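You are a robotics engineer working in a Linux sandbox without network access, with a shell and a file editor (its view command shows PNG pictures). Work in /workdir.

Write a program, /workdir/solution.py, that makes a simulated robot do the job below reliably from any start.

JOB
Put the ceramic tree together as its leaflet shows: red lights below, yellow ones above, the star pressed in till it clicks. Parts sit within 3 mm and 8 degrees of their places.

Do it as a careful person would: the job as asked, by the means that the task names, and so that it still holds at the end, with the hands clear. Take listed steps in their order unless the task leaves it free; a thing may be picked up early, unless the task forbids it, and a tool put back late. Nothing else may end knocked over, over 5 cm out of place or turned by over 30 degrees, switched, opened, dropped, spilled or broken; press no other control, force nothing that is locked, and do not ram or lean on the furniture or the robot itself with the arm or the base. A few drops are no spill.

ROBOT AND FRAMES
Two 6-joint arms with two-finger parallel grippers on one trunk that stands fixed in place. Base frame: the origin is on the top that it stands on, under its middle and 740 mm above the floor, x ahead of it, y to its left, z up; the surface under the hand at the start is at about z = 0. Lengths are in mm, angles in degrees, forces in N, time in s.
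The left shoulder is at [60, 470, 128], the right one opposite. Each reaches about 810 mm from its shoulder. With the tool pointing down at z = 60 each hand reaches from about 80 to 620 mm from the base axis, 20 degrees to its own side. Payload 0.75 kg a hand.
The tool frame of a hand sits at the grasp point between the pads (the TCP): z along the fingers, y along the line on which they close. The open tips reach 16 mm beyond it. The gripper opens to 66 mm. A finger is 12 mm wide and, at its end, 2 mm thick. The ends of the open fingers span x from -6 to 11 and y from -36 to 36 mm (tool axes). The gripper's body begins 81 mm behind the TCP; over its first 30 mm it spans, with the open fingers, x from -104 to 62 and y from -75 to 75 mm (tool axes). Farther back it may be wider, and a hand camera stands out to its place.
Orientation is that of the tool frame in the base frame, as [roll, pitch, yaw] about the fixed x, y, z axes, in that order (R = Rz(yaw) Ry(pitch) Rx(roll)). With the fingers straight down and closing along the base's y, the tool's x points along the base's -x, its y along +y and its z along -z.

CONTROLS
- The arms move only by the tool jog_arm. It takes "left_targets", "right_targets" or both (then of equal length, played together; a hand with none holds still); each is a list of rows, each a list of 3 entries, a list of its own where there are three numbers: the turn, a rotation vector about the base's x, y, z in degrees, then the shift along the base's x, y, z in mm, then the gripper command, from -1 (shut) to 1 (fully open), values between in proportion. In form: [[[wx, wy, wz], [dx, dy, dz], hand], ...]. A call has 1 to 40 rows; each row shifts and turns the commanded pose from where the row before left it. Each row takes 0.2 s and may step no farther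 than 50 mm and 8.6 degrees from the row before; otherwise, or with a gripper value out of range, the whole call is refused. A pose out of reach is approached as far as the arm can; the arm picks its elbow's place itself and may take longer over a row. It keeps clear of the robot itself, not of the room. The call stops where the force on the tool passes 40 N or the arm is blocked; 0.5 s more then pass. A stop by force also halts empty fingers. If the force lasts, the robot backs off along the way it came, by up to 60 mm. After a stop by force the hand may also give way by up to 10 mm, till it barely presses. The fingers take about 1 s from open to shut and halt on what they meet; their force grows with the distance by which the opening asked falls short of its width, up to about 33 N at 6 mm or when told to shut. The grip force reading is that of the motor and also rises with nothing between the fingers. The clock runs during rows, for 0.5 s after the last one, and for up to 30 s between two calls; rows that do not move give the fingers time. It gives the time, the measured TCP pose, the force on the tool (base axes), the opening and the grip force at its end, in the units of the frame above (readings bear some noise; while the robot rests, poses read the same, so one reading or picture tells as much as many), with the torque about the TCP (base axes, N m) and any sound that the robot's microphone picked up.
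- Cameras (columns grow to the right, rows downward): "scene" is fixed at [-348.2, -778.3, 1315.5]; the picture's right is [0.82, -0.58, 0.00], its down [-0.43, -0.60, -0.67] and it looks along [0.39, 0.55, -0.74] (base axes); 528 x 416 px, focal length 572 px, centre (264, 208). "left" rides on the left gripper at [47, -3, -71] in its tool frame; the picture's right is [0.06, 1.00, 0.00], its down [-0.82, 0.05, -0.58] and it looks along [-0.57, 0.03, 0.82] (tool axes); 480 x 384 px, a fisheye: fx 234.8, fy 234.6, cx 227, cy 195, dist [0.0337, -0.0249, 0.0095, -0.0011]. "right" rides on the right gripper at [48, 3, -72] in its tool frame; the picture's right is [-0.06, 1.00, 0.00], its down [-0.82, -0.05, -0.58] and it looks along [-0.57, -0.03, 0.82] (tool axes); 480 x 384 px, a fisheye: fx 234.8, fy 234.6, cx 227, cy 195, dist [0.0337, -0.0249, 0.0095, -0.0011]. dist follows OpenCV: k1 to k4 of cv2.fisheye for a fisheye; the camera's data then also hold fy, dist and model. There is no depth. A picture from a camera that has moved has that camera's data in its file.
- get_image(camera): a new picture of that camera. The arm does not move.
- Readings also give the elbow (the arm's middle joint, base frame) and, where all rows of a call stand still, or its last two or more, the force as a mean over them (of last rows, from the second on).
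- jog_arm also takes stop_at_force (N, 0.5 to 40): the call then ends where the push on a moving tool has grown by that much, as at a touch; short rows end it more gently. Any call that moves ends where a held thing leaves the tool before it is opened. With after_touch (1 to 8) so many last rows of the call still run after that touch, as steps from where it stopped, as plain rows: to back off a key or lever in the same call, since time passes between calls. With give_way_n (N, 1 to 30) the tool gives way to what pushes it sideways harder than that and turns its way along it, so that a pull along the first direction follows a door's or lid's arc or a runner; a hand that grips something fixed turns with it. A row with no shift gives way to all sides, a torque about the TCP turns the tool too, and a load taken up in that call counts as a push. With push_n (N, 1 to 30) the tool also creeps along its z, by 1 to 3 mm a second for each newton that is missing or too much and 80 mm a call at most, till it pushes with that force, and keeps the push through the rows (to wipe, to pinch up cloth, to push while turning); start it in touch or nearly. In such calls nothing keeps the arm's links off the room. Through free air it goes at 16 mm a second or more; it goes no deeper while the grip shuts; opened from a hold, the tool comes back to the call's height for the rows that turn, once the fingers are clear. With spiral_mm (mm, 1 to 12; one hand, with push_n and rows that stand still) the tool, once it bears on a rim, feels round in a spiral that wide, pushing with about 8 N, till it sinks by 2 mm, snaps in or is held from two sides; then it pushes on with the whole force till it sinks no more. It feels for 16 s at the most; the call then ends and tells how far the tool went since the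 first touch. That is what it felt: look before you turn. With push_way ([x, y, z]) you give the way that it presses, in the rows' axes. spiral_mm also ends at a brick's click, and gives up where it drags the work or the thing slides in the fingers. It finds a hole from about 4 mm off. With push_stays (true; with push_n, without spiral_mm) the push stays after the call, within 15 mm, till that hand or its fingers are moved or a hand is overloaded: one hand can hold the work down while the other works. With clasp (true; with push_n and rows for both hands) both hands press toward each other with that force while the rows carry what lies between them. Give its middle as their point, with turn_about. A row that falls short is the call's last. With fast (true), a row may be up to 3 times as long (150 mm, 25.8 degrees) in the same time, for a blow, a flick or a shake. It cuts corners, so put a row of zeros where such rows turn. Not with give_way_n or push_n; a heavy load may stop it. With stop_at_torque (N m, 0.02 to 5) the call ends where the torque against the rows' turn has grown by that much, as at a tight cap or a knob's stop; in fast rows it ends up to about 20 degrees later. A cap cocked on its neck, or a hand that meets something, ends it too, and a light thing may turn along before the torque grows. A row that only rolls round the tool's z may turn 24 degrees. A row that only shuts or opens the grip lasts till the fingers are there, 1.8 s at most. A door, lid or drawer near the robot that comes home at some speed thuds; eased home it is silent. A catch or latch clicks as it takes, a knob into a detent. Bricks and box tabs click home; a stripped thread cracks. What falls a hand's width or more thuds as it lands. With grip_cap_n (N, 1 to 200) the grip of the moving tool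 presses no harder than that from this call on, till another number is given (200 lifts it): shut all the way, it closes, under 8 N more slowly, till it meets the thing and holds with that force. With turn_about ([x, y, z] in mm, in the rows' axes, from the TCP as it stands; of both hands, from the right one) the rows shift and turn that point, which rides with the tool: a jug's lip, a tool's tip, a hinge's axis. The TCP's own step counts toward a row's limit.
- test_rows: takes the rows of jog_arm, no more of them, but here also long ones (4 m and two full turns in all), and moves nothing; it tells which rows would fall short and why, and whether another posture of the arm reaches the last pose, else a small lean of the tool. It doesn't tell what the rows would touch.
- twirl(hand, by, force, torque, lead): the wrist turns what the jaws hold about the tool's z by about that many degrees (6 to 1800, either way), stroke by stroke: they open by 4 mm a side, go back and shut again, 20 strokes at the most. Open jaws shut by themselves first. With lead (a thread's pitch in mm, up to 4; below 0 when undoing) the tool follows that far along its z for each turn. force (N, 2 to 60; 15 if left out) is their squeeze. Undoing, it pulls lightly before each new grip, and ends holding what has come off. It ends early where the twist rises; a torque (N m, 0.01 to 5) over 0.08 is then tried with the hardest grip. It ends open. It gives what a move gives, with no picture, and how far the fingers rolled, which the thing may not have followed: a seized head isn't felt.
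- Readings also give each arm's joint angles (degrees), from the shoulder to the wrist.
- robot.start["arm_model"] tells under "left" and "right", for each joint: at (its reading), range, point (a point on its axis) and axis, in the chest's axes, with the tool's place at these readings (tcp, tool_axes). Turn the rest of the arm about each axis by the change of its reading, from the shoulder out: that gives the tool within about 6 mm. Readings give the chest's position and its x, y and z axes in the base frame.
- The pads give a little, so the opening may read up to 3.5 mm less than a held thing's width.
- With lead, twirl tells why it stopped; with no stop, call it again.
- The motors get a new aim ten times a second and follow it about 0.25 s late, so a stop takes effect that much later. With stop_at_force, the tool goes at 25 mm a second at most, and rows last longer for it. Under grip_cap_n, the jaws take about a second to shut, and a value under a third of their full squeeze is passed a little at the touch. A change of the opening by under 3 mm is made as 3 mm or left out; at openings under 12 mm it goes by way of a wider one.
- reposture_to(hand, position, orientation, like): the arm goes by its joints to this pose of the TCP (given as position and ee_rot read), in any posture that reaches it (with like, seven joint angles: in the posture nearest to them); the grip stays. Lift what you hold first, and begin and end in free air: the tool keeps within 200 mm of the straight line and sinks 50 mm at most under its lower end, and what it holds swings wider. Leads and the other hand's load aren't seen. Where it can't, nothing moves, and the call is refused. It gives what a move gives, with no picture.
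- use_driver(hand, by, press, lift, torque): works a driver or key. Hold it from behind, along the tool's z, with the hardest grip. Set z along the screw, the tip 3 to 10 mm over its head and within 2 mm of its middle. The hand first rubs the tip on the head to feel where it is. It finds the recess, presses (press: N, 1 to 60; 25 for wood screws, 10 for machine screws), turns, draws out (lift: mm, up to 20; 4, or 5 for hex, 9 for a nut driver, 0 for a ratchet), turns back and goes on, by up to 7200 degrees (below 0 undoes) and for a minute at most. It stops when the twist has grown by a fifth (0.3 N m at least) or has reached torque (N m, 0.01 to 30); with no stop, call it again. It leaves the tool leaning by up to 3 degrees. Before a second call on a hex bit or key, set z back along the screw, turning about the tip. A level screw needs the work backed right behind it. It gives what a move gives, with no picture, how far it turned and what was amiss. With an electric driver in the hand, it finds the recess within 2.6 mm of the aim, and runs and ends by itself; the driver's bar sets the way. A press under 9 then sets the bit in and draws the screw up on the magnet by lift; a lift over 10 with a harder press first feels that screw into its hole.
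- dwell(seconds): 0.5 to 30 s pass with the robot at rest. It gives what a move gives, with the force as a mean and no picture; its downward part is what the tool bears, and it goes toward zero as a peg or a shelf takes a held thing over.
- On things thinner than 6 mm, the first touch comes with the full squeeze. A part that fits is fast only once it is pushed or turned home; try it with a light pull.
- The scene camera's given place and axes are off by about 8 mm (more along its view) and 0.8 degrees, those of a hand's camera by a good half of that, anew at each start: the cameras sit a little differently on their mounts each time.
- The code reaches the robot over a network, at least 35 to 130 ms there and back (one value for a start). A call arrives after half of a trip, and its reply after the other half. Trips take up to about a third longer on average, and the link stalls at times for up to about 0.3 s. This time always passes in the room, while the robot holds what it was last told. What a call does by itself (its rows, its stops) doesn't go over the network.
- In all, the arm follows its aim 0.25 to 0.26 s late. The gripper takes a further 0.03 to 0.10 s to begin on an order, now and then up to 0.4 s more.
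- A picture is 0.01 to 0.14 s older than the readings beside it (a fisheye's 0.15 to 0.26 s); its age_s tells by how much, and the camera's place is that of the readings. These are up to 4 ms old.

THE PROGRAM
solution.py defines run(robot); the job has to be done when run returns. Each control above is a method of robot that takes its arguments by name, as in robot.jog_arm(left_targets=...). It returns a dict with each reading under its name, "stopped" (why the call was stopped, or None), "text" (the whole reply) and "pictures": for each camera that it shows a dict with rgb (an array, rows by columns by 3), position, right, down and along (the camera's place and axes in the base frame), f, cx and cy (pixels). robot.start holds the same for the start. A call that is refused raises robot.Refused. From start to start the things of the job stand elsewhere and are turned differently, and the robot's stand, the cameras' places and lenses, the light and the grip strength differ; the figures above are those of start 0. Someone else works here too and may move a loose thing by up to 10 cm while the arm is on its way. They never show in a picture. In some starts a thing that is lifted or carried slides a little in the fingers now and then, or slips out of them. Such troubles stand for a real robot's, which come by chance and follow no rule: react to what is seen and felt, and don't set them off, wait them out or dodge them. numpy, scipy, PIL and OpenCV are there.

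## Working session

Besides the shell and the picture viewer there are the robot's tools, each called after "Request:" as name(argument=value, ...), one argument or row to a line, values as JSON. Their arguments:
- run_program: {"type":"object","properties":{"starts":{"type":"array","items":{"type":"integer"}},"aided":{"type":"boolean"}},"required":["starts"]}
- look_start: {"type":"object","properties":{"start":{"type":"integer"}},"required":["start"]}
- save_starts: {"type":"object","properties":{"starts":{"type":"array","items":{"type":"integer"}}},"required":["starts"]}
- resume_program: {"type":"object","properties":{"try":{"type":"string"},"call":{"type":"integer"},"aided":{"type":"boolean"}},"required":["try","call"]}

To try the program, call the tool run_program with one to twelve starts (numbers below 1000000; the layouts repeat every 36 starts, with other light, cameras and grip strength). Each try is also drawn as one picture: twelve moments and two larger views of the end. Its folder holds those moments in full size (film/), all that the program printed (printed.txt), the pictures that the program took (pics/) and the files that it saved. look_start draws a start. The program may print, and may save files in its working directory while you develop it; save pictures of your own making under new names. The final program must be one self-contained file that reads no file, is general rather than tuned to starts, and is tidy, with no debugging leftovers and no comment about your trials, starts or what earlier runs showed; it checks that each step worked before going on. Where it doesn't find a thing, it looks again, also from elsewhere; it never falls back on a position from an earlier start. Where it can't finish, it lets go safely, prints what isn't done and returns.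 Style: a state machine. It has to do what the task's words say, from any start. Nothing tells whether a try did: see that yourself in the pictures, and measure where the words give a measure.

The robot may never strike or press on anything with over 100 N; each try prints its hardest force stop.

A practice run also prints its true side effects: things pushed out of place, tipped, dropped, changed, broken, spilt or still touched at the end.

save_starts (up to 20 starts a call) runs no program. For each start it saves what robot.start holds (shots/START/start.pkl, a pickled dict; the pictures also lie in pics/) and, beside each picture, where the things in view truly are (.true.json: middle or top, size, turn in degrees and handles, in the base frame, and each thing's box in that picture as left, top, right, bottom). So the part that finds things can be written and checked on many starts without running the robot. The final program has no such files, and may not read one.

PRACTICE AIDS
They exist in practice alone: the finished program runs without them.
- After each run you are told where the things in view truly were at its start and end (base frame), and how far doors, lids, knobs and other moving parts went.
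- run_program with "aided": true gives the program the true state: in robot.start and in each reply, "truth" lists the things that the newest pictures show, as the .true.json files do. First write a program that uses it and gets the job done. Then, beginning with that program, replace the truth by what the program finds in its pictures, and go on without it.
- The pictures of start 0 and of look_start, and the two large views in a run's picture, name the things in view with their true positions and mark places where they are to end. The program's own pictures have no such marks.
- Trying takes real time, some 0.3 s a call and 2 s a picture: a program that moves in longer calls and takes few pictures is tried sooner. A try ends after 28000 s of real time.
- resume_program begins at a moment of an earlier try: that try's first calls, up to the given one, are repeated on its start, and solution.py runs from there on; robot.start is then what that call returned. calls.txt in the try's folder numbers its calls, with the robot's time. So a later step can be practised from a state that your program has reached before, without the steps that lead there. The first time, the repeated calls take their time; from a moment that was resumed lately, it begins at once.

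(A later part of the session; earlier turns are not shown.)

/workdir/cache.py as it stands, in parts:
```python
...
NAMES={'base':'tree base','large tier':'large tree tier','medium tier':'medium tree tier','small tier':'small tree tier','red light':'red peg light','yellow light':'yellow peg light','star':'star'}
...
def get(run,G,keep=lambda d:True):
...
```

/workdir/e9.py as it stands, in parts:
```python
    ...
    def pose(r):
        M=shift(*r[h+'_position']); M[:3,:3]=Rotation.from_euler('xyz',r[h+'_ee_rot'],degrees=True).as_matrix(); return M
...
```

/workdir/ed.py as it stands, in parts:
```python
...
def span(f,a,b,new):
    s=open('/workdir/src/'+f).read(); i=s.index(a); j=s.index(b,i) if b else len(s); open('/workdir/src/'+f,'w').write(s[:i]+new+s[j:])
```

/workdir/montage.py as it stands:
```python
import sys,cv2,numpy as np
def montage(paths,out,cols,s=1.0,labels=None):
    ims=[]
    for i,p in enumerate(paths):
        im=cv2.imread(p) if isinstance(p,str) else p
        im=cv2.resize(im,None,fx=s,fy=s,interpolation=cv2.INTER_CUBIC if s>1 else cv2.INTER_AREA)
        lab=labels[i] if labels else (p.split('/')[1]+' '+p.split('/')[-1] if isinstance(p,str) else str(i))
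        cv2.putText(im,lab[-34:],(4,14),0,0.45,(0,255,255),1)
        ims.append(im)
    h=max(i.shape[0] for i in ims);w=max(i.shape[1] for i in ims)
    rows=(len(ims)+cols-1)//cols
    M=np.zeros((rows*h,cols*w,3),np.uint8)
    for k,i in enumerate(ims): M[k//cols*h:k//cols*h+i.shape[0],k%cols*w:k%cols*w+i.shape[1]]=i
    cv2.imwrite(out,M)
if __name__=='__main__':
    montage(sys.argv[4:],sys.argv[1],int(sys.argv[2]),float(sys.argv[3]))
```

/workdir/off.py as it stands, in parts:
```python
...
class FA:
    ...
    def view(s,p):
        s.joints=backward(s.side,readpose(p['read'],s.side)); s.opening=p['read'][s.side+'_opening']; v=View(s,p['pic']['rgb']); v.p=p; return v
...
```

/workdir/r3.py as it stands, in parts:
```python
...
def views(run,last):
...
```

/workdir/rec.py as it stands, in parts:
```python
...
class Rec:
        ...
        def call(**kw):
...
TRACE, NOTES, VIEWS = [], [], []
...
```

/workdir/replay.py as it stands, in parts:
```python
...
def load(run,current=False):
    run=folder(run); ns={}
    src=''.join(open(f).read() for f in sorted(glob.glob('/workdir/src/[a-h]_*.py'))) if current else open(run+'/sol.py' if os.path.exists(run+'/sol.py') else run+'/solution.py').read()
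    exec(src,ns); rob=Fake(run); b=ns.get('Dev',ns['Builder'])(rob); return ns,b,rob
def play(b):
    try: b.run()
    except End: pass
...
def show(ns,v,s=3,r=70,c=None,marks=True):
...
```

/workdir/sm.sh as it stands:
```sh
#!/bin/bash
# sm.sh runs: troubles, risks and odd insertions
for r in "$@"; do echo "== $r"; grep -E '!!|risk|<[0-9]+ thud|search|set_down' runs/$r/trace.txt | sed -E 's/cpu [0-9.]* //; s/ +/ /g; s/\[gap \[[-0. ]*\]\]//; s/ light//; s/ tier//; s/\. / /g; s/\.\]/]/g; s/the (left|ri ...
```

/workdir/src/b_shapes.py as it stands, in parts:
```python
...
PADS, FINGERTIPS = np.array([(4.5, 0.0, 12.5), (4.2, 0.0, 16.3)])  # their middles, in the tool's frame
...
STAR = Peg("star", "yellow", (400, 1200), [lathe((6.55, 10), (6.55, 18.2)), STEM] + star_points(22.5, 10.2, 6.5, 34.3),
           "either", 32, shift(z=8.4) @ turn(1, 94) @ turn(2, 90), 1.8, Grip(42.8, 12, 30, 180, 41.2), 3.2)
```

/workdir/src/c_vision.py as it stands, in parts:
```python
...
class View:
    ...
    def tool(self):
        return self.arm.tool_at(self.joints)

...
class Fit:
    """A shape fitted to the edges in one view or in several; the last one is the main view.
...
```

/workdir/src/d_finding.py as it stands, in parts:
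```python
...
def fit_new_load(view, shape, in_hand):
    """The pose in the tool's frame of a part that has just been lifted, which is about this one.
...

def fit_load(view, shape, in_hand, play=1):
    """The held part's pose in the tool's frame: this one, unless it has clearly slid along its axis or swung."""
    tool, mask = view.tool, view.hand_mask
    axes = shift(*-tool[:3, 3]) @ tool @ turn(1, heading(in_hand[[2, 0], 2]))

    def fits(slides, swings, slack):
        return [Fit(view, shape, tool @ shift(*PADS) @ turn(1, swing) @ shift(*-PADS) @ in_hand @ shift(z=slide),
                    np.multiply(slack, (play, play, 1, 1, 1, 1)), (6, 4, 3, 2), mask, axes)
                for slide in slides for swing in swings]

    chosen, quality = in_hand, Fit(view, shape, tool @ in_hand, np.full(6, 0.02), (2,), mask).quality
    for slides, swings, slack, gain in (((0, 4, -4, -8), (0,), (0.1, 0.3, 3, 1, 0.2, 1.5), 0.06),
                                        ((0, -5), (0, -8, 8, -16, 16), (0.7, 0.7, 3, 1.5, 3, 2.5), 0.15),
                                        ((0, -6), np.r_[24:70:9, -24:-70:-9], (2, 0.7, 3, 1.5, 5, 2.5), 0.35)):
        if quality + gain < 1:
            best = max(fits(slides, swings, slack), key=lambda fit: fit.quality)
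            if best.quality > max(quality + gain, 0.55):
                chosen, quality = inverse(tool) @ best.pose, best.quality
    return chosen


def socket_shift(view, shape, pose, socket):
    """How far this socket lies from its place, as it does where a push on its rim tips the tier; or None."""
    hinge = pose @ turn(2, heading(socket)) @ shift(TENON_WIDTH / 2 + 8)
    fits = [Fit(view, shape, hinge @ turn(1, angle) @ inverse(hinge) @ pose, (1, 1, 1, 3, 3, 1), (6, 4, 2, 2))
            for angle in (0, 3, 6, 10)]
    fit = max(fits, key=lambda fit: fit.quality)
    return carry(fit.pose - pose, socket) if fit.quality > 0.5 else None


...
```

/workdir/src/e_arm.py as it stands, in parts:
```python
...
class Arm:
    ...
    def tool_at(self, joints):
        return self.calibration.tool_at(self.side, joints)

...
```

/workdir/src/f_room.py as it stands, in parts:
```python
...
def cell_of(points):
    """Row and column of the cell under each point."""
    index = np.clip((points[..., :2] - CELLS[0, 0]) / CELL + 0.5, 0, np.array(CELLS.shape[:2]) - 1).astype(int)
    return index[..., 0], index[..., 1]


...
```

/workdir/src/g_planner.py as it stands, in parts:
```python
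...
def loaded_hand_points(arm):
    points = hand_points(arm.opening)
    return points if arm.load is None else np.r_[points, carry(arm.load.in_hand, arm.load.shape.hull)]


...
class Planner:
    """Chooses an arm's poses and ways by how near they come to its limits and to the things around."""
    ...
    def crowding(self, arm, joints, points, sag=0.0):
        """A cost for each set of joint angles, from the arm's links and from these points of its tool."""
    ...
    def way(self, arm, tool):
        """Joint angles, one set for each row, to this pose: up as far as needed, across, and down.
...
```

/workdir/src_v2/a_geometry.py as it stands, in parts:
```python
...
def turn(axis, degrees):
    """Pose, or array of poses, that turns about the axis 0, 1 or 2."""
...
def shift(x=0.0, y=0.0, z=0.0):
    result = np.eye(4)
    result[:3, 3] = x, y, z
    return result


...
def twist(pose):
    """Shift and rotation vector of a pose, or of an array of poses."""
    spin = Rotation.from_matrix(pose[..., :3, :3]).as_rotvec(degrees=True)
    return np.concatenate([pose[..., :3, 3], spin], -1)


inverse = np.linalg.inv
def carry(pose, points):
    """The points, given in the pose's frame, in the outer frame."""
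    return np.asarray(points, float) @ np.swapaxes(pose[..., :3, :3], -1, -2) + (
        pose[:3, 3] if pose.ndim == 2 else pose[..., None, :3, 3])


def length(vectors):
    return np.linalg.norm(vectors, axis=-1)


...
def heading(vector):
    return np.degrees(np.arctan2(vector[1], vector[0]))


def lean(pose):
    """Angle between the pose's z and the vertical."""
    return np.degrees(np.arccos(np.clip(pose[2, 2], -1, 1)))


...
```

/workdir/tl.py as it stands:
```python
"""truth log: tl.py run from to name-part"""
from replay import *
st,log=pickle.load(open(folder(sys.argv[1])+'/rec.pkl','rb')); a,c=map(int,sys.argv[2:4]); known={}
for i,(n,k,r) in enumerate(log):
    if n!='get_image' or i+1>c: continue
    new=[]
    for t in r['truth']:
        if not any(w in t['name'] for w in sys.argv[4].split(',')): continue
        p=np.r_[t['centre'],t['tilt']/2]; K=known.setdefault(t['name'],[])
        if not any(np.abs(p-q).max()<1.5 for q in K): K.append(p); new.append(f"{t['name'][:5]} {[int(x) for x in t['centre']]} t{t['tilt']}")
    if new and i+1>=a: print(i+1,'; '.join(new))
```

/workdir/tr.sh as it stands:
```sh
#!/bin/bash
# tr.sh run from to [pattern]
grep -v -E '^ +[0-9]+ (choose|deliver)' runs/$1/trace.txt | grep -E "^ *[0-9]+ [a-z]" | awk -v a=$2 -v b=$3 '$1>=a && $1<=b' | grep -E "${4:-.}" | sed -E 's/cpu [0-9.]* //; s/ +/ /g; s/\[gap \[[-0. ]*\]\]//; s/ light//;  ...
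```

```bash
cd /workdir; export OMP_NUM_THREADS=1 OPENBLAS_NUM_THREADS=1; python3 tl.py 020_start22 440 640 star,small; cat r3.py; cat replay.py; python3 - <<'E'
import pickle
st,log=pickle.load(open('runs/020_start22/rec.pkl','rb'))
for i in list(range(496,527)):
    n,k,r=log[i]
    print(i+1,n,len(k.get('left_targets',[])),r.get('left_position'),r.get('left_ee_rot'),r.get('left_wrist_force'),r.get('left_opening'),r.get('stopped'),r.get('heard'))
print(log[500][2]['text'])
E
```

```text
450 small [431, 141, 73] t0
452 small [151, 153, 157] t1
454 small [263, 143, 208] t1
469 small [263, 143, 162] t0
475 star [344, 44, 6] t94
498 star [344, 44, 49] t94
500 star [377, 442, 52] t94
505 star [261, 154, 272] t70
508 star [262, 154, 243] t71
520 star [262, 155, 226] t71
523 star [262, 155, 223] t71
527 star [293, 323, 6] t94
551 star [294, 323, 51] t94
554 star [264, 141, 265] t0
557 star [264, 144, 235] t0
566 star [262, 144, 218] t0
569 star [262, 144, 214] t1
573 star [262, 143, 212] t0
from replay import *
import io,contextlib
def views(run,last):
    ns,b,rob=load(run); rob.stop=last; V=[]; old=b.look
    def look(*a,**k):
        load=b.arm.load; before=load and load.in_hand
        v=old(*a,**k); v.call=rob.i; v.truth=rob.truth; v.step=b.step; v.load=load and load.shape; v.before=before; v.in_hand=load and load.in_hand
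        v.parts=[(p.shape,p.pose.copy(),p.mounted) for p in b.room.parts if p.in_hand is None]; v.by=sys._getframe(1).f_code.co_name; V.append(v); return v
    b.look=look
    with contextlib.redirect_stdout(io.StringIO()): play(b)
    return ns,b,rob,V
NAMES={'base':'tree base','large tier':'large tree tier','medium tier':'medium tree tier','small tier':'small tree tier','red light':'red peg light','yellow light':'yellow peg light','star':'star'}
def line(ns,v):
    carry,length,lean=ns['carry'],ns['length'],ns['lean']; T=v.tool; s=f'{v.call} {v.by[:6]} {v.arm.side[0]} tilt {180-lean(T):.0f} op {v.opening}'
    if v.load:
        P=T@v.in_hand; c=carry(P,[0,0,v.load.height/2]); ts=[t for t in v.truth or [] if t['name']==NAMES[v.load.name]]
        s+=f' tip {v.in_hand[:3,3].round(1)} d {(v.in_hand-v.before)[:3,3].round(1)} lean {lean(P):.1f}'
        if ts: t=min(ts,key=lambda t:length(np.array(t['centre'])-c)); s+=f" true {t['tilt']} err {(c-t['centre']).round(1)}"
    return s
if __name__=='__main__':
    a,c=map(int,sys.argv[2:4]); ns,b,rob,V=views(sys.argv[1],c); S=[v for v in V if a<=v.call<=c]
    for v in S: print(line(ns,v))
    r=int(sys.argv[4]) if len(sys.argv)>4 else 0; S=S[:12]
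    montage([show(ns,v,1 if r==0 else 3 if r<70 else 2,r,(227,int(sys.argv[5]) if len(sys.argv)>5 else 180)) for v in S],'tmp/a.png',3 if r==0 else 4,1,[f'{v.call} {v.by}' for v in S])
"""replay a recorded run offline: ns,b,rob=load(run); rob.hook(name,kw,reply)"""
import pickle,cv2,numpy as np,sys,os,glob
from montage import montage
np.set_printoptions(precision=2,suppress=True,linewidth=200)
class End(Exception): pass
class Fake:
    class Refused(Exception): pass
    def __init__(s,run):
        s.start,s.log=pickle.load(open(run+'/rec.pkl','rb')); s.i=0; s.truth=None; s.stop=10**9
    def __getattr__(s,name):
        def call(**kw):
            if s.i>=min(len(s.log),s.stop): raise End()
            n,k,r=s.log[s.i]; s.i+=1
            if n!=name: print('diverged at',s.i,n,name); raise End()
            if isinstance(r,str): raise s.Refused(r)
            r=dict(r)
            if r.get('pictures'): r['pictures']={c:dict(p,rgb=cv2.imdecode(p['rgb'],1)) for c,p in r['pictures'].items()}; s.truth=r.get('truth')
            return r
        return call
def folder(run): return run if os.path.isdir(run) else glob.glob(f'/workdir/runs/{run}*')[0]
def load(run,current=False):
    run=folder(run); ns={}
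    src=''.join(open(f).read() for f in sorted(glob.glob('/workdir/src/[a-h]_*.py'))) if current else open(run+'/sol.py' if os.path.exists(run+'/sol.py') else run+'/solution.py').read()
    exec(src,ns); rob=Fake(run); b=ns.get('Dev',ns['Builder'])(rob); return ns,b,rob
def play(b):
    try: b.run()
    except End: pass
def record_views(run):
    """every look with the builder's state"""
    ns,b,rob=load(run); V=[]; old=b.look
    def look(*a,**k):
        load=b.arm.load; before=load and load.in_hand
        v=old(*a,**k); v.call=rob.i; v.truth=rob.truth; v.step=b.step; v.load=load and load.shape; v.before=before; v.in_hand=load and load.in_hand
        v.parts=[(p.shape,p.pose.copy(),p.mounted) for p in b.room.parts if p.in_hand is None]; v.by=sys._getframe(1).f_code.co_name; V.append(v); return v
    b.look=look; play(b); return ns,b,rob,V
def canvas(v,s=2): return cv2.resize(np.ascontiguousarray(np.clip(v.rgb,0,255).astype(np.uint8)[...,::-1]),None,fx=s,fy=s,interpolation=cv2.INTER_CUBIC)
def dots(im,uv,s=2,col=(255,0,255),r=1):
    for u in np.asarray(uv).reshape(-1,2):
        if np.all(np.abs(u)<2000): cv2.circle(im,tuple(np.round(((u+.5)*s-.5)*8).astype(int).tolist()),int(r*8),col,-1,cv2.LINE_AA,3)
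def outline(ns,v,im,shape,pose,s,col=(255,0,255)):
    P,_=shape.edges((np.linalg.inv(pose)@v.camera)[:3,3]); dots(im,v.project(ns['carry'](pose,P)),s,col)
def show(ns,v,s=3,r=70,c=None,marks=True):
    im=canvas(v,s)
    if v.load and marks: outline(ns,v,im,v.load,v.arm.tool_at(v.joints)@v.in_hand,s,(255,255,0))
    if marks:
        for sh,p,m in v.parts:
            if np.linalg.norm(p[:3,3]-v.camera[:3,3])<330 and (sh is v.step.carrier or not hasattr(sh,'rims') or sh is v.step.shape): outline(ns,v,im,sh,p,s)
    if r:
        c=np.clip((227,205) if c is None else c,r,[480-r,384-r]).astype(int); im=im[(c[1]-r)*s:(c[1]+r)*s,(c[0]-r)*s:(c[0]+r)*s]
    return np.ascontiguousarray(im)
497 jog_arm 5 [360.8, 37.6, 61.6] [179.4, -0.1, 149.3] [0.3, -1.8, -3.1] 42.3 None None
498 get_image 0 None None None None None None
499 jog_arm 40 [382.6, 457.5, 64.0] [-178.2, 0.5, -123.1] [-0.4, 0.1, 1.4] 41.7 None None
500 get_image 0 None None None None None None
501 jog_arm 23 [391.5, 462.2, 33.8] [-169.7, -55.6, -133.7] [0.8, 0.9, 4.3] 41.5 stopped in row 17 (left hand): the arm was blocked; the commanded pose is now the measured one None
502 jog_arm 4 [391.5, 462.9, 64.7] [-168.7, -54.6, -134.8] [1.2, 0.2, -2.7] 41.5 None None
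503 jog_arm 40 [203.6, 164.0, 278.8] [-165.9, 15.5, 94.1] [-0.5, 2.6, -2.0] 41.5 None None
504 jog_arm 13 [262.6, 145.9, 288.1] [174.9, 22.6, 76.9] [-1.2, 1.6, -1.3] 41.5 None None
505 get_image 0 None None None None None None
506 jog_arm 4 [262.4, 146.8, 262.0] [173.4, 21.8, 76.2] [3.1, -2.9, 1.3] 41.5 None None
507 jog_arm 2 [262.8, 146.1, 259.0] [173.2, 22.0, 76.1] [2.7, -1.9, 1.7] 41.5 None None
508 get_image 0 None None None None None None
509 jog_arm 2 [262.8, 146.7, 257.8] [173.0, 21.7, 75.8] [0.1, 0.0, 2.7] 41.5 None None
510 jog_arm 2 [263.2, 146.5, 256.6] [173.2, 21.6, 75.7] [-0.8, 1.2, 0.6] 41.5 None None
511 jog_arm 2 [262.4, 147.7, 251.3] [173.4, 21.3, 75.8] [1.3, -1.6, 1.3] 41.5 None None
512 jog_arm 2 [262.9, 147.3, 249.0] [173.4, 21.3, 75.9] [1.3, -1.2, 2.1] 41.5 None None
513 jog_arm 2 [262.9, 147.4, 248.9] [173.4, 21.3, 75.9] [1.6, -0.3, 2.1] 41.5 None None
514 jog_arm 2 [263.0, 147.2, 248.8] [173.3, 21.3, 75.9] [0.4, 0.5, 1.0] 41.5 None None
515 jog_arm 2 [263.3, 146.8, 248.8] [173.2, 21.4, 75.9] [0.8, 0.9, 1.8] 41.5 None None
516 jog_arm 2 [263.0, 146.4, 248.8] [173.2, 21.4, 75.8] [0.2, -0.2, 0.7] 41.5 None None
517 jog_arm 2 [263.0, 146.4, 248.7] [173.2, 21.4, 75.8] [0.6, -0.4, -0.2] 41.5 None None
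518 jog_arm 2 [262.8, 147.1, 243.6] [173.3, 21.3, 76.0] [1.1, -0.9, 1.5] 41.5 None None
519 jog_arm 2 [262.8, 146.3, 242.1] [173.2, 21.4, 75.9] [0.8, -0.9, 2.4] 41.5 None None
520 get_image 0 None None None None None None
521 jog_arm 2 [262.0, 146.2, 239.8] [173.3, 21.3, 75.8] [0.8, -0.1, 1.4] 41.5 None None
522 jog_arm 2 [262.3, 146.4, 239.2] [173.1, 21.3, 75.6] [0.1, -0.6, 1.7] 41.5 None None
523 get_image 0 None None None None None None
524 jog_arm 3 [262.2, 146.1, 238.1] [173.4, 21.3, 75.7] [0.5, -0.7, 1.2] 54.6 None thud
525 jog_arm 5 [262.7, 145.9, 284.3] [173.5, 21.2, 75.6] [-3.4, 2.3, -3.3] 54.6 None None
526 jog_arm 3 [262.5, 145.8, 284.3] [173.5, 21.3, 75.6] [0.4, -1.5, 2.0] 65.5 None None
527 get_image 0 None None None None None None
clock: 929.9
left_position: [391.5, 462.2, 33.8]
left_ee_rot: [-169.7, -55.6, -133.7]
left_wrist_force: [0.8, 0.9, 4.3]
left_moment: [0.68, -0.29, 0.04]
left_opening: 41.5
left_finger_force: 30.2
left_joint angles: [-17.8, 33.5, 0.0, 98.3, 33.2, 95.6, 22.3]
left_elbow: [265.0, 535.9, 345.2]
right_position: [288.2, -506.9, 311.9]
right_ee_rot: [-178.2, 5.3, 179.9]
right_wrist_force: [0.1, -0.8, 0.0]
right_moment: [0.0, 0.01, 0.0]
right_opening: 66.0
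right_finger_force: 0.1
right_joint angles: [-8.3, -25.5, 0.0, 98.8, -1.1, 101.2, -8.4]
right_elbow: [-15.1, -459.1, 423.9]
left joints allow a turn about the tool's z of: [190.0, -150.0]
the left forearm leant on something, up to 17 N
chest position: [0.2, 0.0, 127.8]
chest axes: [[1.0, 0.0, 0.0001], [0.0, 1.0, 0.0001], [-0.0001, -0.0001, 1.0]]
stops so far: 1
stopped in row 17 (left hand): the arm was blocked; the commanded pose is now the measured one
```

```bash
cd /workdir; export OMP_NUM_THREADS=1 OPENBLAS_NUM_THREADS=1; cat > b1.py <<'E'
"""b1.py run call...: pictures with overlays"""
from cache import *
G={'NOTES':[]}; exec(''.join(open(f).read() for f in sorted(glob.glob('src/[a-h]_*.py'))),G)
run=sys.argv[1]; calls=list(map(int,sys.argv[3:])); r=int(sys.argv[2]); ims=[]
for v in get(run,G,lambda d:d['call'] in calls):
    im=show(G,v,2 if r else 1,r,(227,190)); ims.append(im)
    if v.load: print(v.call,v.by,G['twist'](v.before).round(1),G['twist'](v.in_hand).round(1))
montage(ims,'tmp/a.png',3,1,[str(c) for c in calls])
E
python3 b1.py 020_start22 110 473 474 475 498 500 505 508 520 523
```

```text
498 grasp [ 45.4  -0.    9.5 -66.5 -66.   71.5] [ 45.8  -0.1   9.8 -68.1 -64.7  73.5]
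500 set_down [ 45.8  -0.1   9.8 -68.1 -64.7  73.5] [  21.    -2.7   50.  -120.2 -106.1   20.7]
505 hover_over_socket [  21.    -2.7   50.  -120.2 -106.1   20.7] [  20.8   -3.7   49.8 -121.  -104.1   19.4]
508 hover_over_socket [  20.8   -3.7   49.8 -121.  -104.1   19.4] [  20.8   -3.7   49.8 -121.  -104.1   19.4]
520 insert [  20.8   -3.7   49.8 -121.  -104.1   19.4] [  20.8   -3.7   49.8 -121.  -104.1   19.4]
523 insert [  20.8   -3.7   49.8 -121.  -104.1   19.4] [  20.8   -3.7   49.8 -121.  -104.1   19.4]
```

View /workdir/tmp/a.png

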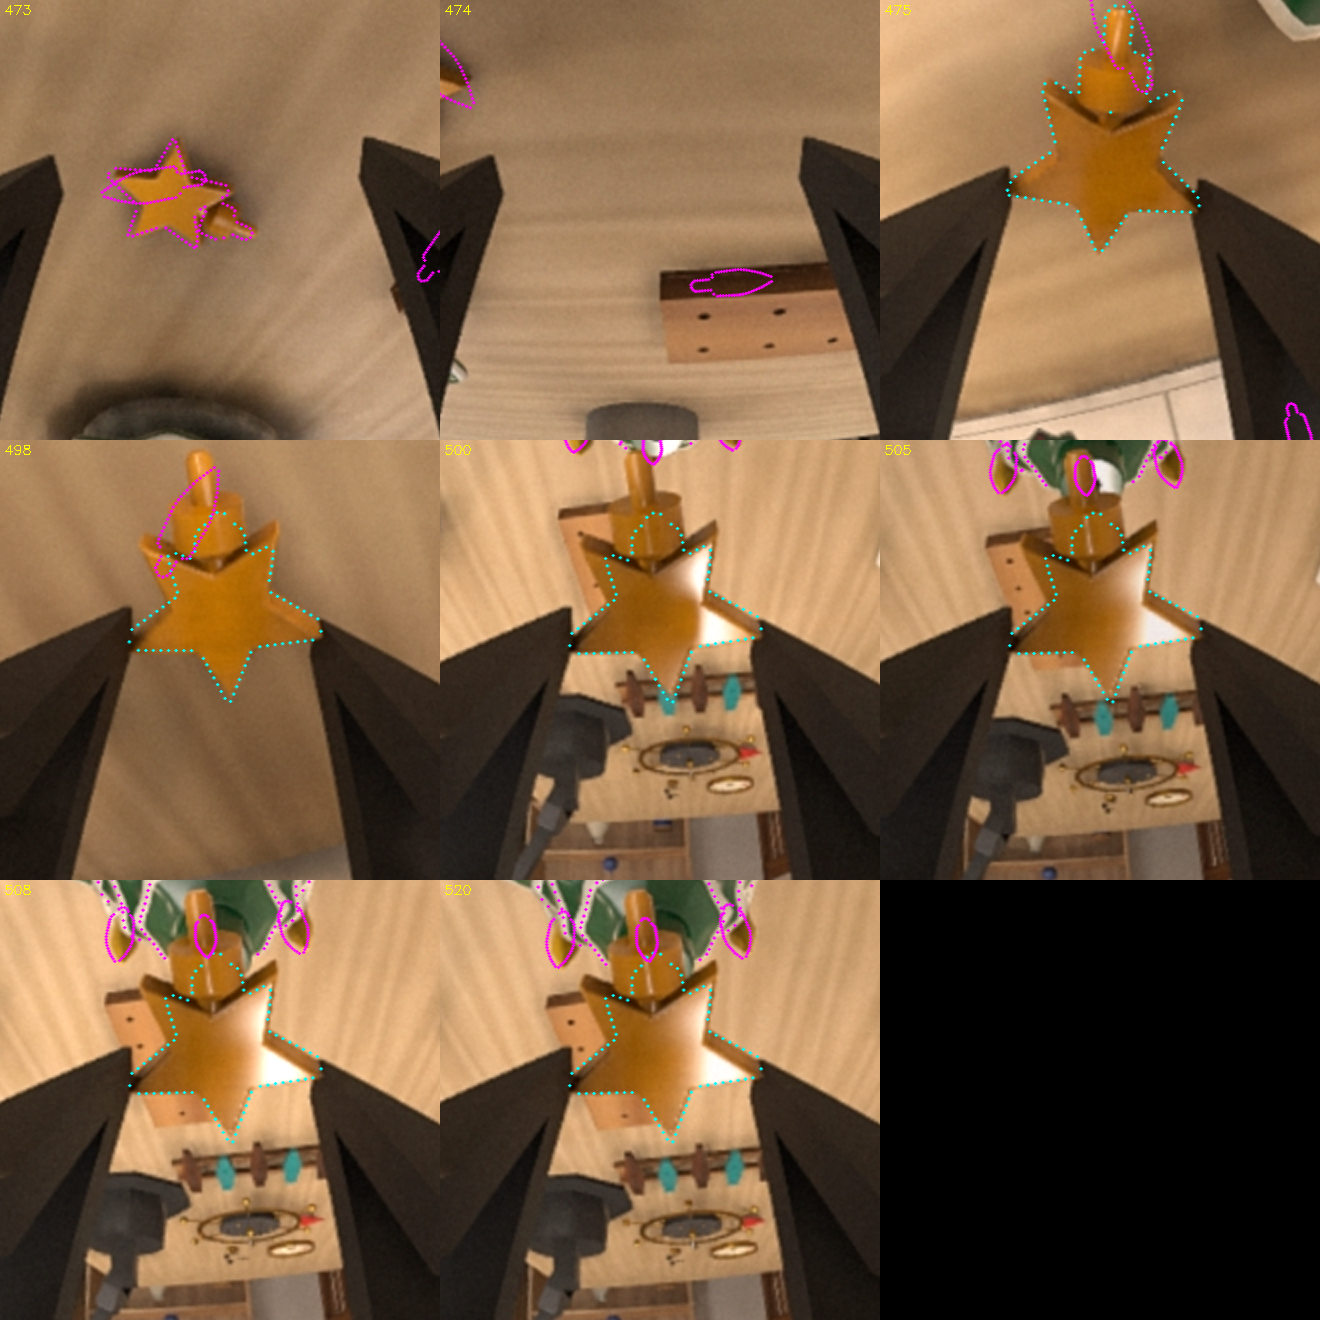

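```bash
cd /workdir; export OMP_NUM_THREADS=1 OPENBLAS_NUM_THREADS=1; cat a9.py; ./sm.sh 020_start9 020_start7 020_start2 020_start34 | grep -E '==|risk'; grep -l 'leant' runs/0[12]*/calls.txt; python3 - <<'E'
import pickle,glob
for f in sorted(glob.glob('runs/0[12][0789]*/rec.pkl')):
    st,log=pickle.load(open(f,'rb'))
    for i,(n,k,r) in enumerate(log):
        if isinstance(r,dict):
            ex=[l for l in r['text'].split('\n') if 'leant' in l or 'touch' in l or 'struck' in l or 'rub' in l]
            if ex: print(f,i+1,ex)
E
```

```text
from dev import *
from cache import get,NAMES,true_of
for run in ['019_start%s'%s for s in sys.argv[1:]]:
    for v in get(run,globals(),lambda d:d['load']):
        if v.by=='grasp':
            cur=fit_new_load(v,v.load,v.before); d=inverse(v.before)@cur; print(f"\n{run[9:]} {v.call} {v.load.name[:3]} new {carry(d,v.load.middle)-v.load.middle}",end=' '); continue
        mask=v.hand_mask
        if isinstance(v.load,Peg) and v.by=='insert' and (v.tool@cur)[2,3]<carry([p for s,p,m in v.parts if s is v.step.carrier][0],v.step.socket)[2]+20: mask=mask|grow(v.lens.silhouette([STEM],inverse(v.arm.mount)@cur),3)
        new=fit_load(v,v.load,cur,mask); q=Fit(v,v.load,v.tool@new,np.full(6,0.02),(2,),mask).quality
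        print(f"{q:.2f}"[1:] if q<1 else '1',end=' ')
        if new is not cur: t=twist(inverse(cur)@new); print(f"<{v.call} {t[:3].round(1)} {length(t[3:]):.0f}>",end=' ')
        cur=new
== 020_start9
 124 stack large left cost 0.0 at [334 93 149] [risk 34] [risk 19]
 422 insert yellow left cost 10.8 at [371 135 180] [risk 69] [in 3.5 moved [0.3 0.3 0.1]] [in 8.4 moved [-0 0.2 0 ]] [slope 0.7 range 1.9 seen 2.2]
 531 stack small left cost 0.1 at [332 98 247] [risk 17]
== 020_start7
 61 stack large left cost 0.0 at [202 212 149] [risk 27]
 384 insert yellow left cost 10.8 at [148 214 181] [risk 70] [in 4.6 moved [-0 -0.2 -0.1]] [in 7.7 moved [-0 -0.1 -0.1]] [slope 1.3 range 2.2 seen 2.2]
== 020_start2
 61 stack large left cost 0.1 at [314 271 148] [risk 51] [risk 24]
 196 insert red left cost 8.9 at [307 351 131] [risk 69] [in 3.6 moved [0.1 0.1 0.2]] [in 7.4 moved [ 0.2 -0.2 -0 ]] [slope 0.7 range 1.9 seen 2.4]
== 020_start34
 79 stack large left cost 0.0 at [348 112 149] [risk 31] [risk 25]
runs/020_start22/rec.pkl 501 ['the left forearm leant on something, up to 17 N']
```

```bash
cd /workdir; export OMP_NUM_THREADS=1 OPENBLAS_NUM_THREADS=1; cat > b2.py <<'E'
"""b2.py run last: what makes the risky ways risky"""
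from replay import *
import io,contextlib
run,call=sys.argv[1],int(sys.argv[2])
ns,b,rob=load(run); globals().update({k:v for k,v in ns.items() if k[0]!='_' and k not in('run',)}); rob.stop=call+1
old=b.travel
def travel(tool):
    arm=b.arm; P=Planner(b.room); NOTES.clear(); path=P.way(arm,tool)
    if NOTES:
        pts=loaded_hand_points(arm); print(rob.i,NOTES,arm.side,arm.load and arm.load.shape.name,len(path),file=sys.stderr)
        for j,q in enumerate(np.r_[[arm.joints],path]):
            c=P.crowding(arm,q[None],pts,12)[0]
            if c>1.5:
                T=arm.tool_at(q); W=carry(T,pts); H=P.maps[...,0][cell_of(W)]; gap=W[:,2]-H+1000*(H==0)*(W[:,2]>12); k=gap.argmin()
                print('  ',j,T[:3,3].round(),'tilt',round(180-lean(T)),'c',c.round(),'min gap',gap[k].round(),'at',W[k].round(),'pt',pts[k].round(),file=sys.stderr)
    old(tool)
b.travel=travel
with contextlib.redirect_stdout(io.StringIO()): play(b)
E
(python3 b2.py 020_start2 200 2>&1 | head -40) & python3 b2.py 020_start7 384 2>&1 | head -30 > tmp/o.txt; wait; cat tmp/o.txt
```

```text
43 ['[risk 51]'] left large tier 36
   35 [218. 221. 130.] tilt 15 c 3.0 min gap 12.0 at [293. 271.  63.] pt [23. 91. 63.]
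   36 [218. 221. 123.] tilt 15 c 23.0 min gap 5.0 at [293. 272.  56.] pt [23. 91. 63.]
45 ['[risk 24]'] left large tier 22
   0 [220. 224. 124.] tilt 13 c 18.0 min gap 8.0 at [305. 262.  59.] pt [ 5. 91. 67.]
   1 [220. 223. 131.] tilt 13 c 3.0 min gap 15.0 at [305. 261.  66.] pt [ 5. 91. 67.]
178 ['[risk 69]'] left red light 59
   0 [463. 258.  73.] tilt 12 c 57.0 min gap 6.0 at [462. 261.  44.] pt [ 9. -1. 28.]
   1 [463. 258.  80.] tilt 12 c 8.0 min gap 12.0 at [463. 261.  51.] pt [ 9. -1. 28.]
   2 [464. 258.  87.] tilt 12 c 2.0 min gap 20.0 at [463. 261.  58.] pt [ 9. -1. 28.]
42 ['[risk 27]'] left large tier 21
   20 [325. 217. 124.] tilt 1 c 3.0 min gap 19.0 at [238. 201.  55.] pt [-31. -84.  67.]
   21 [320. 214. 119.] tilt 0 c 18.0 min gap 5.0 at [228. 216.  57.] pt [-14. -90.  63.]
365 ['[risk 70]'] left yellow light 52
   0 [400. 144.  74.] tilt 30 c 56.0 min gap 6.0 at [400. 142.  44.] pt [14. -1. 27.]
   1 [401. 144.  81.] tilt 30 c 8.0 min gap 12.0 at [401. 142.  51.] pt [14. -1. 27.]
   2 [401. 145.  88.] tilt 30 c 2.0 min gap 20.0 at [401. 143.  58.] pt [14. -1. 27.]
```

```bash
cd /workdir; export OMP_NUM_THREADS=1 OPENBLAS_NUM_THREADS=1; ./tr.sh 020_start2 120 200; python3 - <<'E'
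import pickle,numpy as np
D=pickle.load(open('runs/020_start2/views.pkl','rb'))
for d in D['views']:
    if 135<=d['call']<=180: print(d['call'],d['by'],d['side'],d['load'],[(n[:3],p[:3,3].round().astype(int).tolist()) for n,p,m in d['parts'] if 'light' in n and not m and np.linalg.norm(p[:2,3]-[462,260])<60])
E
```

```text
 129 insert red left cost 2.4 at [311. 190. 131.] [in 3.4 moved [ 0.2 -0.1 -0.8]] [in 7.2 moved [ 0.5 -0.4 -0.5]] [slope 0.9 range 1.9 seen 1.8]
 130 check red left cost 2.4 at [311. 190. 131.] [share 0.90]
 132 inspect red left cost 2.0 at [374. 62. 59.] 
 144 grasp red left cost 2.0 at [385. 121. 72.] 
 162 insert red left cost 2.0 at [392. 274. 141.] [in 3.9 moved [ 0.2 -0.1 2. ]] [in 7.0 moved [0.1 0. 1.9]] [slope 0.3 range 1.8 seen 2.3]
 163 check red left cost 2.0 at [392. 274. 141.] [share 0.84]
 165 inspect red left cost 8.9 at [445. 265. 72.] 
 178 grasp red left cost 8.9 at [463. 258. 73.] 
 196 insert red left cost 8.9 at [307. 351. 131.] [risk 69] [in 3.6 moved [0.1 0.1 0.2]] [in 7.4 moved [ 0.2 -0.2 -0. ]] [slope 0.7 range 1.9 seen 2.4]
 197 check red left cost 8.9 at [307. 351. 131.] [share 0.85]
144 grasp left red light [('red', [465, 259, 6]), ('red', [462, 260, 6]), ('red', [461, 259, 6])]
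146 hover_over_socket left red light [('red', [465, 259, 6]), ('red', [462, 260, 6]), ('red', [461, 259, 6])]
149 hover_over_socket left red light [('red', [465, 259, 6]), ('red', [462, 260, 6]), ('red', [461, 259, 6])]
157 insert left red light [('red', [465, 259, 6]), ('red', [462, 260, 6]), ('red', [461, 259, 6])]
159 insert left red light [('red', [465, 259, 6]), ('red', [462, 260, 6]), ('red', [461, 259, 6])]
163 check left None [('red', [465, 259, 6]), ('red', [462, 260, 6]), ('red', [461, 259, 6])]
165 locate left None [('red', [465, 259, 6]), ('red', [462, 260, 6]), ('red', [461, 259, 6]), ('red', [462, 259, 0])]
168 grasp left None [('red', [465, 259, 6]), ('red', [462, 260, 6]), ('red', [462, 259, 0]), ('red', [462, 259, 0])]
178 grasp left red light [('red', [462, 259, 0])]
```

```bash
cd /workdir; export OMP_NUM_THREADS=1 OPENBLAS_NUM_THREADS=1; cat ed.py dev.py; cat > b3.py <<'E'
from dev import *
from cache import get,NAMES,true_of
for v in get('020_start22',globals(),lambda d:d['call'] in (498,500,505,520)):
    if v.call==498: ih=v.in_hand
    shape=STAR; tool,mask=v.tool,v.hand_mask; in_hand=ih
    axes = shift(*-tool[:3, 3]) @ tool @ turn(1, heading(in_hand[[2, 0], 2]))
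    grip = shift(*carry(tool,PADS))@axes; held=inverse(grip)@tool@in_hand
    print(v.call,'q0',Fit(v, shape, tool @ in_hand, np.full(6, 0.02), (2,), mask).quality)
    for sw,ca,sl in [(0,0,1.5),(0,0,5),(0,-9,4),(0,9,4),(0,-18,4),(0,18,4),(-51,0,1.5),(51,0,1.5),(60,0,1.5),(-60,0,1.5)]:
        f=Fit(v,shape,grip@turn(1,sw)@turn(0,ca)@held,(0.7,0.7,3,sl,3,2.5),(6,4,3,2),mask,axes)
        print('  ',sw,ca,round(f.quality,2),twist(inverse(grip)@f.pose@inverse(held)).round(1))
E
python3 b3.py
```

```text
def sub(f,a,b,n=1):
    s=open('/workdir/src/'+f).read(); assert s.count(a)>=1,(f,a)
    if n==1: assert s.count(a)==1,(f,a,s.count(a))
    open('/workdir/src/'+f,'w').write(s.replace(a,b))
def span(f,a,b,new):
    s=open('/workdir/src/'+f).read(); i=s.index(a); j=s.index(b,i) if b else len(s); open('/workdir/src/'+f,'w').write(s[:i]+new+s[j:])
"""offline helpers"""
import pickle,glob,sys,os
from scipy.optimize import least_squares
for f in sorted(glob.glob('/workdir/src/[a-h]_*.py')): exec(open(f).read())
from montage import montage
np.set_printoptions(precision=2,suppress=True,linewidth=200)
def readpose(r,h):
    M=shift(*r[h+'_position']); M[:3,:3]=Rotation.from_euler('xyz',r[h+'_ee_rot'],degrees=True).as_matrix(); return M
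def campose(p):
    R=np.c_[p['right'],p['down'],p['along']]; u,_,v=np.linalg.svd(R); M=shift(*p['position']); M[:3,:3]=u@v; return M
def canvas(v,s=2): return cv2.resize(np.ascontiguousarray(np.clip(v.rgb,0,255).astype(np.uint8)[...,::-1]),None,fx=s,fy=s,interpolation=cv2.INTER_CUBIC)
def dots(im,uv,s=2,col=(255,0,255),r=1):
    for u in np.asarray(uv).reshape(-1,2):
        if np.all(np.abs(u)<2000): cv2.circle(im,tuple(np.round(((u+.5)*s-.5)*8).astype(int).tolist()),int(r*8),col,-1,cv2.LINE_AA,3)
def drawfit(f,s=2,im=None,col=(255,0,255),crop=None):
    im=canvas(f.view,s) if im is None else im
    P,_=f.shape.edges(inverse(f.in_camera)[:3,3]); u=f.view.lens.project(carry(f.in_camera,P)); dots(im,u,s,col)
    if crop:
        c=np.clip(u.mean(0),crop,[480-crop,384-crop]).astype(int); im=im[(c[1]-crop)*s:(c[1]+crop)*s,(c[0]-crop)*s:(c[0]+crop)*s]
    return im
NOTES=[]
498 q0 0.9761904761904762
   0 0 0.98 [ 0.1  0.   0.1 -0.1  0.2  0.4]
   0 0 0.98 [ 0.1  0.   0.1 -0.1  0.2  0.4]
   0 -9 0.45 [-0.4 -0.8 -0.4 -6.3  1.2  8.9]
   0 9 0.44 [-0.3  0.8 -0.2  6.   2.3 -7.9]
   0 -18 0.22 [ -1.9  -0.4   0.3 -15.1  -4.4   7.7]
   0 18 0.15 [-1.7  0.7  0.4 13.6 -3.8 -3.6]
   -51 0 0.43 [ -1.2  -0.2  -0.9   1.4 -54.5  -0.6]
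   51 0 0.0 [-0.4  0.9 -1.2 -0.4 53.3 -0.5]
   60 0 0.22 [ 0.4  0.9 -1.3  2.6 63.2 -1.6]
   -60 0 0.56 [ -0.3  -0.   -0.9   1.  -61.1  -7.1]
500 q0 0.08433734939759036
   0 0 0.44 [ -0.3   0.8   0.2  -4.    1.1 -10.8]
   0 0 0.44 [ -0.3   0.8   0.2  -4.1   0.8 -10.6]
   0 -9 0.96 [ -0.2   0.1   0.3 -10.5   0.4  -2.1]
   0 9 0.23 [-0.6  1.2  0.7  2.4 -0.7 -0.2]
   0 -18 0.4 [ -0.4  -0.2   0.4 -17.8   0.1   8.1]
   0 18 0.11 [-0.6  1.2 -1.5 17.6 -0.5  1. ]
   -51 0 0.51 [ -1.2   0.3  -0.7  -5.  -57.6  -1.7]
   51 0 0.32 [ 0.5 -0.3  1.8  1.1 46.1 -5.7]
   60 0 0.0 [-1.2 -0.6 -1.2 -2.8 58.3 -0.1]
   -60 0 0.56 [ -1.9   0.3  -0.9  -6.6 -59.   -0.9]
505 q0 0.14457831325301204
   0 0 0.33 [  0.5   1.1   0.5  -1.7   1.8 -15.5]
   0 0 0.34 [  0.5   1.1   0.5  -1.8   1.8 -15.4]
   0 -9 0.8 [ -0.3   0.1   0.4 -10.9  -0.7  -2.1]
   0 9 0.21 [-0.3  0.   0.5  4.4  0.5  2.3]
   0 -18 0.44 [ -0.2  -1.1   0.4 -16.9   0.9   4.6]
   0 18 0.13 [-1.   0.3 -0.1 16.4 -3.8  8.4]
   -51 0 0.44 [ -0.2   0.7  -0.2  -5.  -53.9   0.2]
   51 0 0.37 [-1.4 -0.9  2.2  0.5 45.3  1.1]
   60 0 0.37 [-0.7  0.3  1.2  0.3 56.5  4. ]
   -60 0 0.32 [  0.7   0.7   1.1  -3.6 -59.7  -0.8]
520 q0 0.13253012048192772
   0 0 0.36 [  0.6   1.2   0.7  -2.6   0.4 -14. ]
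   0 0 0.4 [  0.6   1.2   0.7  -2.7   0.8 -13.9]
   0 -9 0.89 [ -0.2   0.2   0.4 -11.3  -0.8  -1.6]
   0 9 0.16 [ 0.4  0.4  0.   9.4 -0.3 -0.1]
   0 -18 0.44 [ -0.3  -0.1   0.5 -17.3  -4.7   7.2]
   0 18 0.25 [ 2.9  1.3  2.1 14.6  9.6 -2.8]
   -51 0 0.5 [  0.8   1.   -0.   -2.7 -58.5  -2.2]
   51 0 0.32 [-0.6  0.5  2.1 -2.  46.9 -1. ]
   60 0 0.34 [-0.4  0.1 -0.7 -0.7 59.4  1.4]
   -60 0 0.51 [  1.1   0.9   0.2  -3.7 -58.8  -0.3]
```

```bash
cd /workdir; export OMP_NUM_THREADS=1 OPENBLAS_NUM_THREADS=1; python3 - <<'E'
from ed import *
span('d_finding.py','def fit_load(','def socket_shift','''def fit_load(view, shape, in_hand, play=1):
    """The held part's pose in the tool's frame: this one, unless it has clearly slid along its axis or swung.

    Every part can swing about the line between the pads; the star, held by two points, can also cant.
    """
    tool, mask = view.tool, view.hand_mask
    grip = tool @ shift(*PADS) @ turn(1, heading(in_hand[[2, 0], 2]))
    held = inverse(grip) @ tool @ in_hand
    cants = turn(0, (6, -6, 12, -12, 18, -18) if shape is STAR else ())
    trials = (((0, 4, -4, -8), [np.eye(4)], (0.1, 0.3, 3, 1, 0.2, 1.5), 0.06),
              ((0, -5), [*turn(1, (0, 8, -8, 16, -16)), *cants], (0.7, 0.7, 3, 2, 3, 2.5), 0.15),
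              ((0, -6), turn(1, np.r_[24:70:9, -24:-70:-9]), (2, 0.7, 3, 1.5, 5, 2.5), 0.35))
    chosen, quality = in_hand, Fit(view, shape, tool @ in_hand, np.full(6, 0.02), (2,), mask).quality
    for slides, swings, slack, gain in trials:
        if quality + gain < 1:
            best = max((Fit(view, shape, grip @ swing @ held @ shift(z=slide), np.multiply(slack, (play, play, 1, 1, 1, 1)),
                            (6, 4, 3, 2), mask, shift(*-grip[:3, 3]) @ grip)
                        for slide in slides for swing in swings), key=lambda fit: fit.quality)
            if best.quality > max(quality + gain, 0.55):
                chosen, quality = inverse(tool) @ best.pose, best.quality
    return chosen


''')
E
cat > a9.py <<'E'
from dev import *
from cache import get,NAMES,true_of
for run in sys.argv[1:]:
    Q=[]
    for v in get(run,globals(),lambda d:d['load']):
        if v.by=='grasp':
            cur=fit_new_load(v,v.load,v.before); new=cur; old=v.before
        elif v.by=='insert' and v.load is not STAR: continue
        else: old=cur; new=fit_load(v,v.load,cur)
        q=Fit(v,v.load,v.tool@new,np.full(6,0.02),(2,),v.hand_mask).quality; Q.append(q)
        t=twist(inverse(old)@new)
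        if q<0.6 or (v.by!='grasp' and new is not cur) or length(t[3:])>5: print(f"{run[4:]} {v.call} {v.by[:5]} {v.load.name[:3]} q {q:.2f} {t.round(1)}")
        cur=new
    print(run,np.percentile(Q,[0,10,50]))
E
(python3 a9.py 020_start22 020_start2 020_start34 020_start7 020_start9 > tmp/o1.txt) & python3 a9.py 019_start0 019_start1 019_start2 019_start33 019_start4 019_start5 > tmp/o2.txt; wait; cat tmp/o1.txt tmp/o2.txt
```

```text
start22 134 hover red q 0.92 [ 0.1  0.  -0.1  0.1 -0.4 -0. ]
start22 170 hover red q 0.93 [-0.1  0.1  0.   0.2  0.1  0. ]
start22 275 stack med q 0.83 [-0.1 -3.4 -1.7 -3.3  0.  -0.2]
start22 308 hover yel q 0.84 [-0.2 -0.2 -0.4 -0.5  0.6 -0.3]
start22 377 hover yel q 0.85 [-0.1  0.1 -0.2  0.2  0.2 -0. ]
start22 454 stack sma q 0.94 [-0.2  0.  -1.3 -0.   0.1  2.1]
start22 500 set_d sta q 0.96 [-7.4  1.1  1.   1.  10.4 -2.1]
start22 520 inser sta q 0.92 [-0.4 -0.   0.  -0.1  0.7  0.1]
020_start22 [0.81 0.85 0.92]
start2 82 hover red q 0.82 [ 1.   0.4  0.2 -1.3 -4.  -0. ]
start2 146 hover red q 0.75 [ 0.1 -0.2  0.4 -1.3 -0.7 -0.2]
start2 149 hover red q 0.86 [-0.4 -1.  -6.9 -5.9  3.2  1.3]
start2 252 hover yel q 0.93 [-0.1  0.2 -0.1  0.6  0.1 -0. ]
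start2 321 hover yel q 0.93 [-0.1  0.1  0.3  0.   0.4 -0. ]
020_start2 [0.61 0.75 0.91]
start34 98 hover red q 1.00 [ 0.1 -0.   0.4 -0.  -0.1  0. ]
start34 219 hover red q 0.00 [-0.  0.  0. -0.  0.  0.]
start34 299 hover yel q 0.87 [-0.1  0.1 -0.   0.1  0.2 -0.1]
start34 433 set_d yel q 0.86 [-0.   0.1  0.8  0.2 -0.1 -0.2]
start34 478 hover yel q 1.00 [-0.2 -0.5  1.6 -0.9 -1.7 -0.2]
020_start34 [0.  0.8 0.9]
start7 119 hover red q 0.93 [ 0.1 -0.2  0.1 -0.3 -0.1  0.2]
start7 185 hover red q 1.00 [-0.1 -0.   0.5  0.   0.1 -0.2]
start7 222 hover red q 0.88 [-0.2 -0.1 -0.2 -1.2  0.5  0.2]
start7 368 hover yel q 0.94 [-0.   0.1  0.   0.   0.3  0.4]
start7 371 hover yel q 0.81 [ 0.1  0.   0.2  0.  -0.1  0.1]
020_start7 [0.62 0.81 0.93]
start9 144 hover red q 0.94 [ 0.2  0.5 -0.9  1.  -0.8 -0.4]
start9 147 hover red q 0.81 [-0.2 -0.3  0.3 -1.1  1.   0.1]
start9 179 hover red q 0.86 [-0.   0.4  1.9  0.6  0.1  0. ]
start9 217 hover red q 0.69 [-0.2  0.2 -1.5  0.2 -1.   0.4]
start9 220 hover red q 0.88 [ 0.3  0.1 -7.2 -4.1 -2.4  1.4]
start9 257 hover red q 1.00 [-0.  -0.1  0.2 -0.   0.2  0.1]
start9 335 hover yel q 0.80 [-0.  -0.2  1.5 -0.3  0.1 -0. ]
start9 409 hover yel q 0.80 [ 0.1 -0.5 -0.2 -0.9 -0.2  0.2]
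start9 514 stack sma q 0.88 [-0.2  0.3 -1.4  0.4  0.3  3.1]
start9 550 hover sta q 0.90 [ 0.4  0.   0.1  0.  -0.5  0.2]
020_start9 [0.69 0.8  0.9 ]
start0 43 grasp lar q 0.87 [-1.3 -5.3 -1.2 -5.6  1.9 -0.1]
start0 84 aim_a red q 0.92 [ 0.   0.2  0.4  0.3 -0.1 -0.1]
start0 212 aim_a red q 1.00 [-0.1 -0.   2.9 -0.1  0.3  0.3]
start0 315 aim_a yel q 0.97 [-0.1 -0.1  0.2  0.2  0.6 -0.1]
start0 349 aim_a yel q 0.81 [-0.1 -0.1  1.6 -0.2  0.1 -0.4]
start0 399 aim_a yel q 0.90 [-0.1 -0.1 -0.2 -0.1  0.1  0.2]
start0 414 aim_a yel q 1.00 [-0.1  0.1  2.7  0.1  0.1 -0. ]
start0 502 grasp sta q 0.93 [-7.  -0.9  0.  -0.5  9.9  0.1]
019_start0 [0.8  0.87 0.92]
start1 45 locat lar q 0.93 [-0.2  0.2 -2.5  0.3  0.2 -0. ]
start1 152 aim_a red q 1.00 [ 0.   0.   0.2  0.  -0.  -0.1]
start1 222 locat med q 0.96 [ 0.  -2.3 -5.1 -2.   0.   0.2]
start1 260 aim_a yel q 0.95 [-1.2  0.5  1.8  1.2 -1.8 -0.1]
start1 375 aim_a yel q 0.94 [-0.1 -0.2  1.8 -0.3  0.2 -0. ]
start1 444 inser sta q 0.87 [ 0.4 -0.  -0.1  0.  -0.5  0.3]
start1 477 inser sta q 0.88 [-0.3  0.   0.1  0.   1.  -1.4]
019_start1 [0.73 0.79 0.89]
start2 134 aim_a red q 0.56 [-1.6 -1.1 -2.3  0.4  3.7  0.9]
start2 163 aim_a red q 0.80 [ 0.6  0.2 -0.   0.4 -1.  -0.4]
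start2 176 aim_a red q 0.81 [ 1.3  0.4 -0.1  0.7 -2.4  0. ]
start2 190 aim_a red q 1.00 [-0.4  0.9  3.8 -2.  -0.8  0.2]
start2 222 aim_a red q 0.69 [-0.1 -0.  -0.1 -0.   0.2 -0.1]
start2 235 aim_a red q 0.79 [-0.4  0.3 -0.1  0.7  0.8  0.1]
start2 268 aim_a red q 0.92 [ 0.  -0.1  0.  -0.1 -0.1  0.2]
start2 374 aim_a red q 0.59 [ 0.1 -0.3  0.1 -0.9 -0.5  0. ]
019_start2 [0.56 0.7  0.88]
start33 121 aim_a red q 0.94 [-0.  -0.   0.9  0.3  0.1 -0.4]
start33 256 aim_a yel q 0.91 [-0.1  0.1  0.2  0.7  0.7 -0.1]
start33 306 aim_a yel q 0.83 [ 0.1 -0.1  1.8 -0.1  0.2  0. ]
start33 484 locat sta q 0.88 [-0.2  0.  -0.1  0.  -0.1  0.2]
start33 497 locat sta q 0.87 [ 5.9  0.3 -0.4  1.  -8.   1. ]
019_start33 [0.78 0.83 0.89]
start4 146 aim_a red q 0.94 [ 0.   0.2  0.5  0.2 -0.1 -0.1]
start4 321 aim_a yel q 0.94 [ 0.1 -0.1 -0.3  0.   0.3 -0.2]
start4 443 stack sma q 0.79 [-0.3  1.  -0.5  1.2  0.3 -0.3]
start4 477 inser sta q 0.82 [ 0.6  0.1  0.4  0.1 -0.9  1.1]
019_start4 [0.62 0.79 0.92]
start5 76 grasp red q 0.00 [-0.  0.  0. -0.  0. -0.]
start5 84 aim_a red q 0.92 [ 0.  -0.  -1.4 -0.  -0.1 -0. ]
start5 224 stack med q 0.04 [-0. -0. -0. -0.  0. -0.]
019_start5 [0.   0.28 0.91]
```

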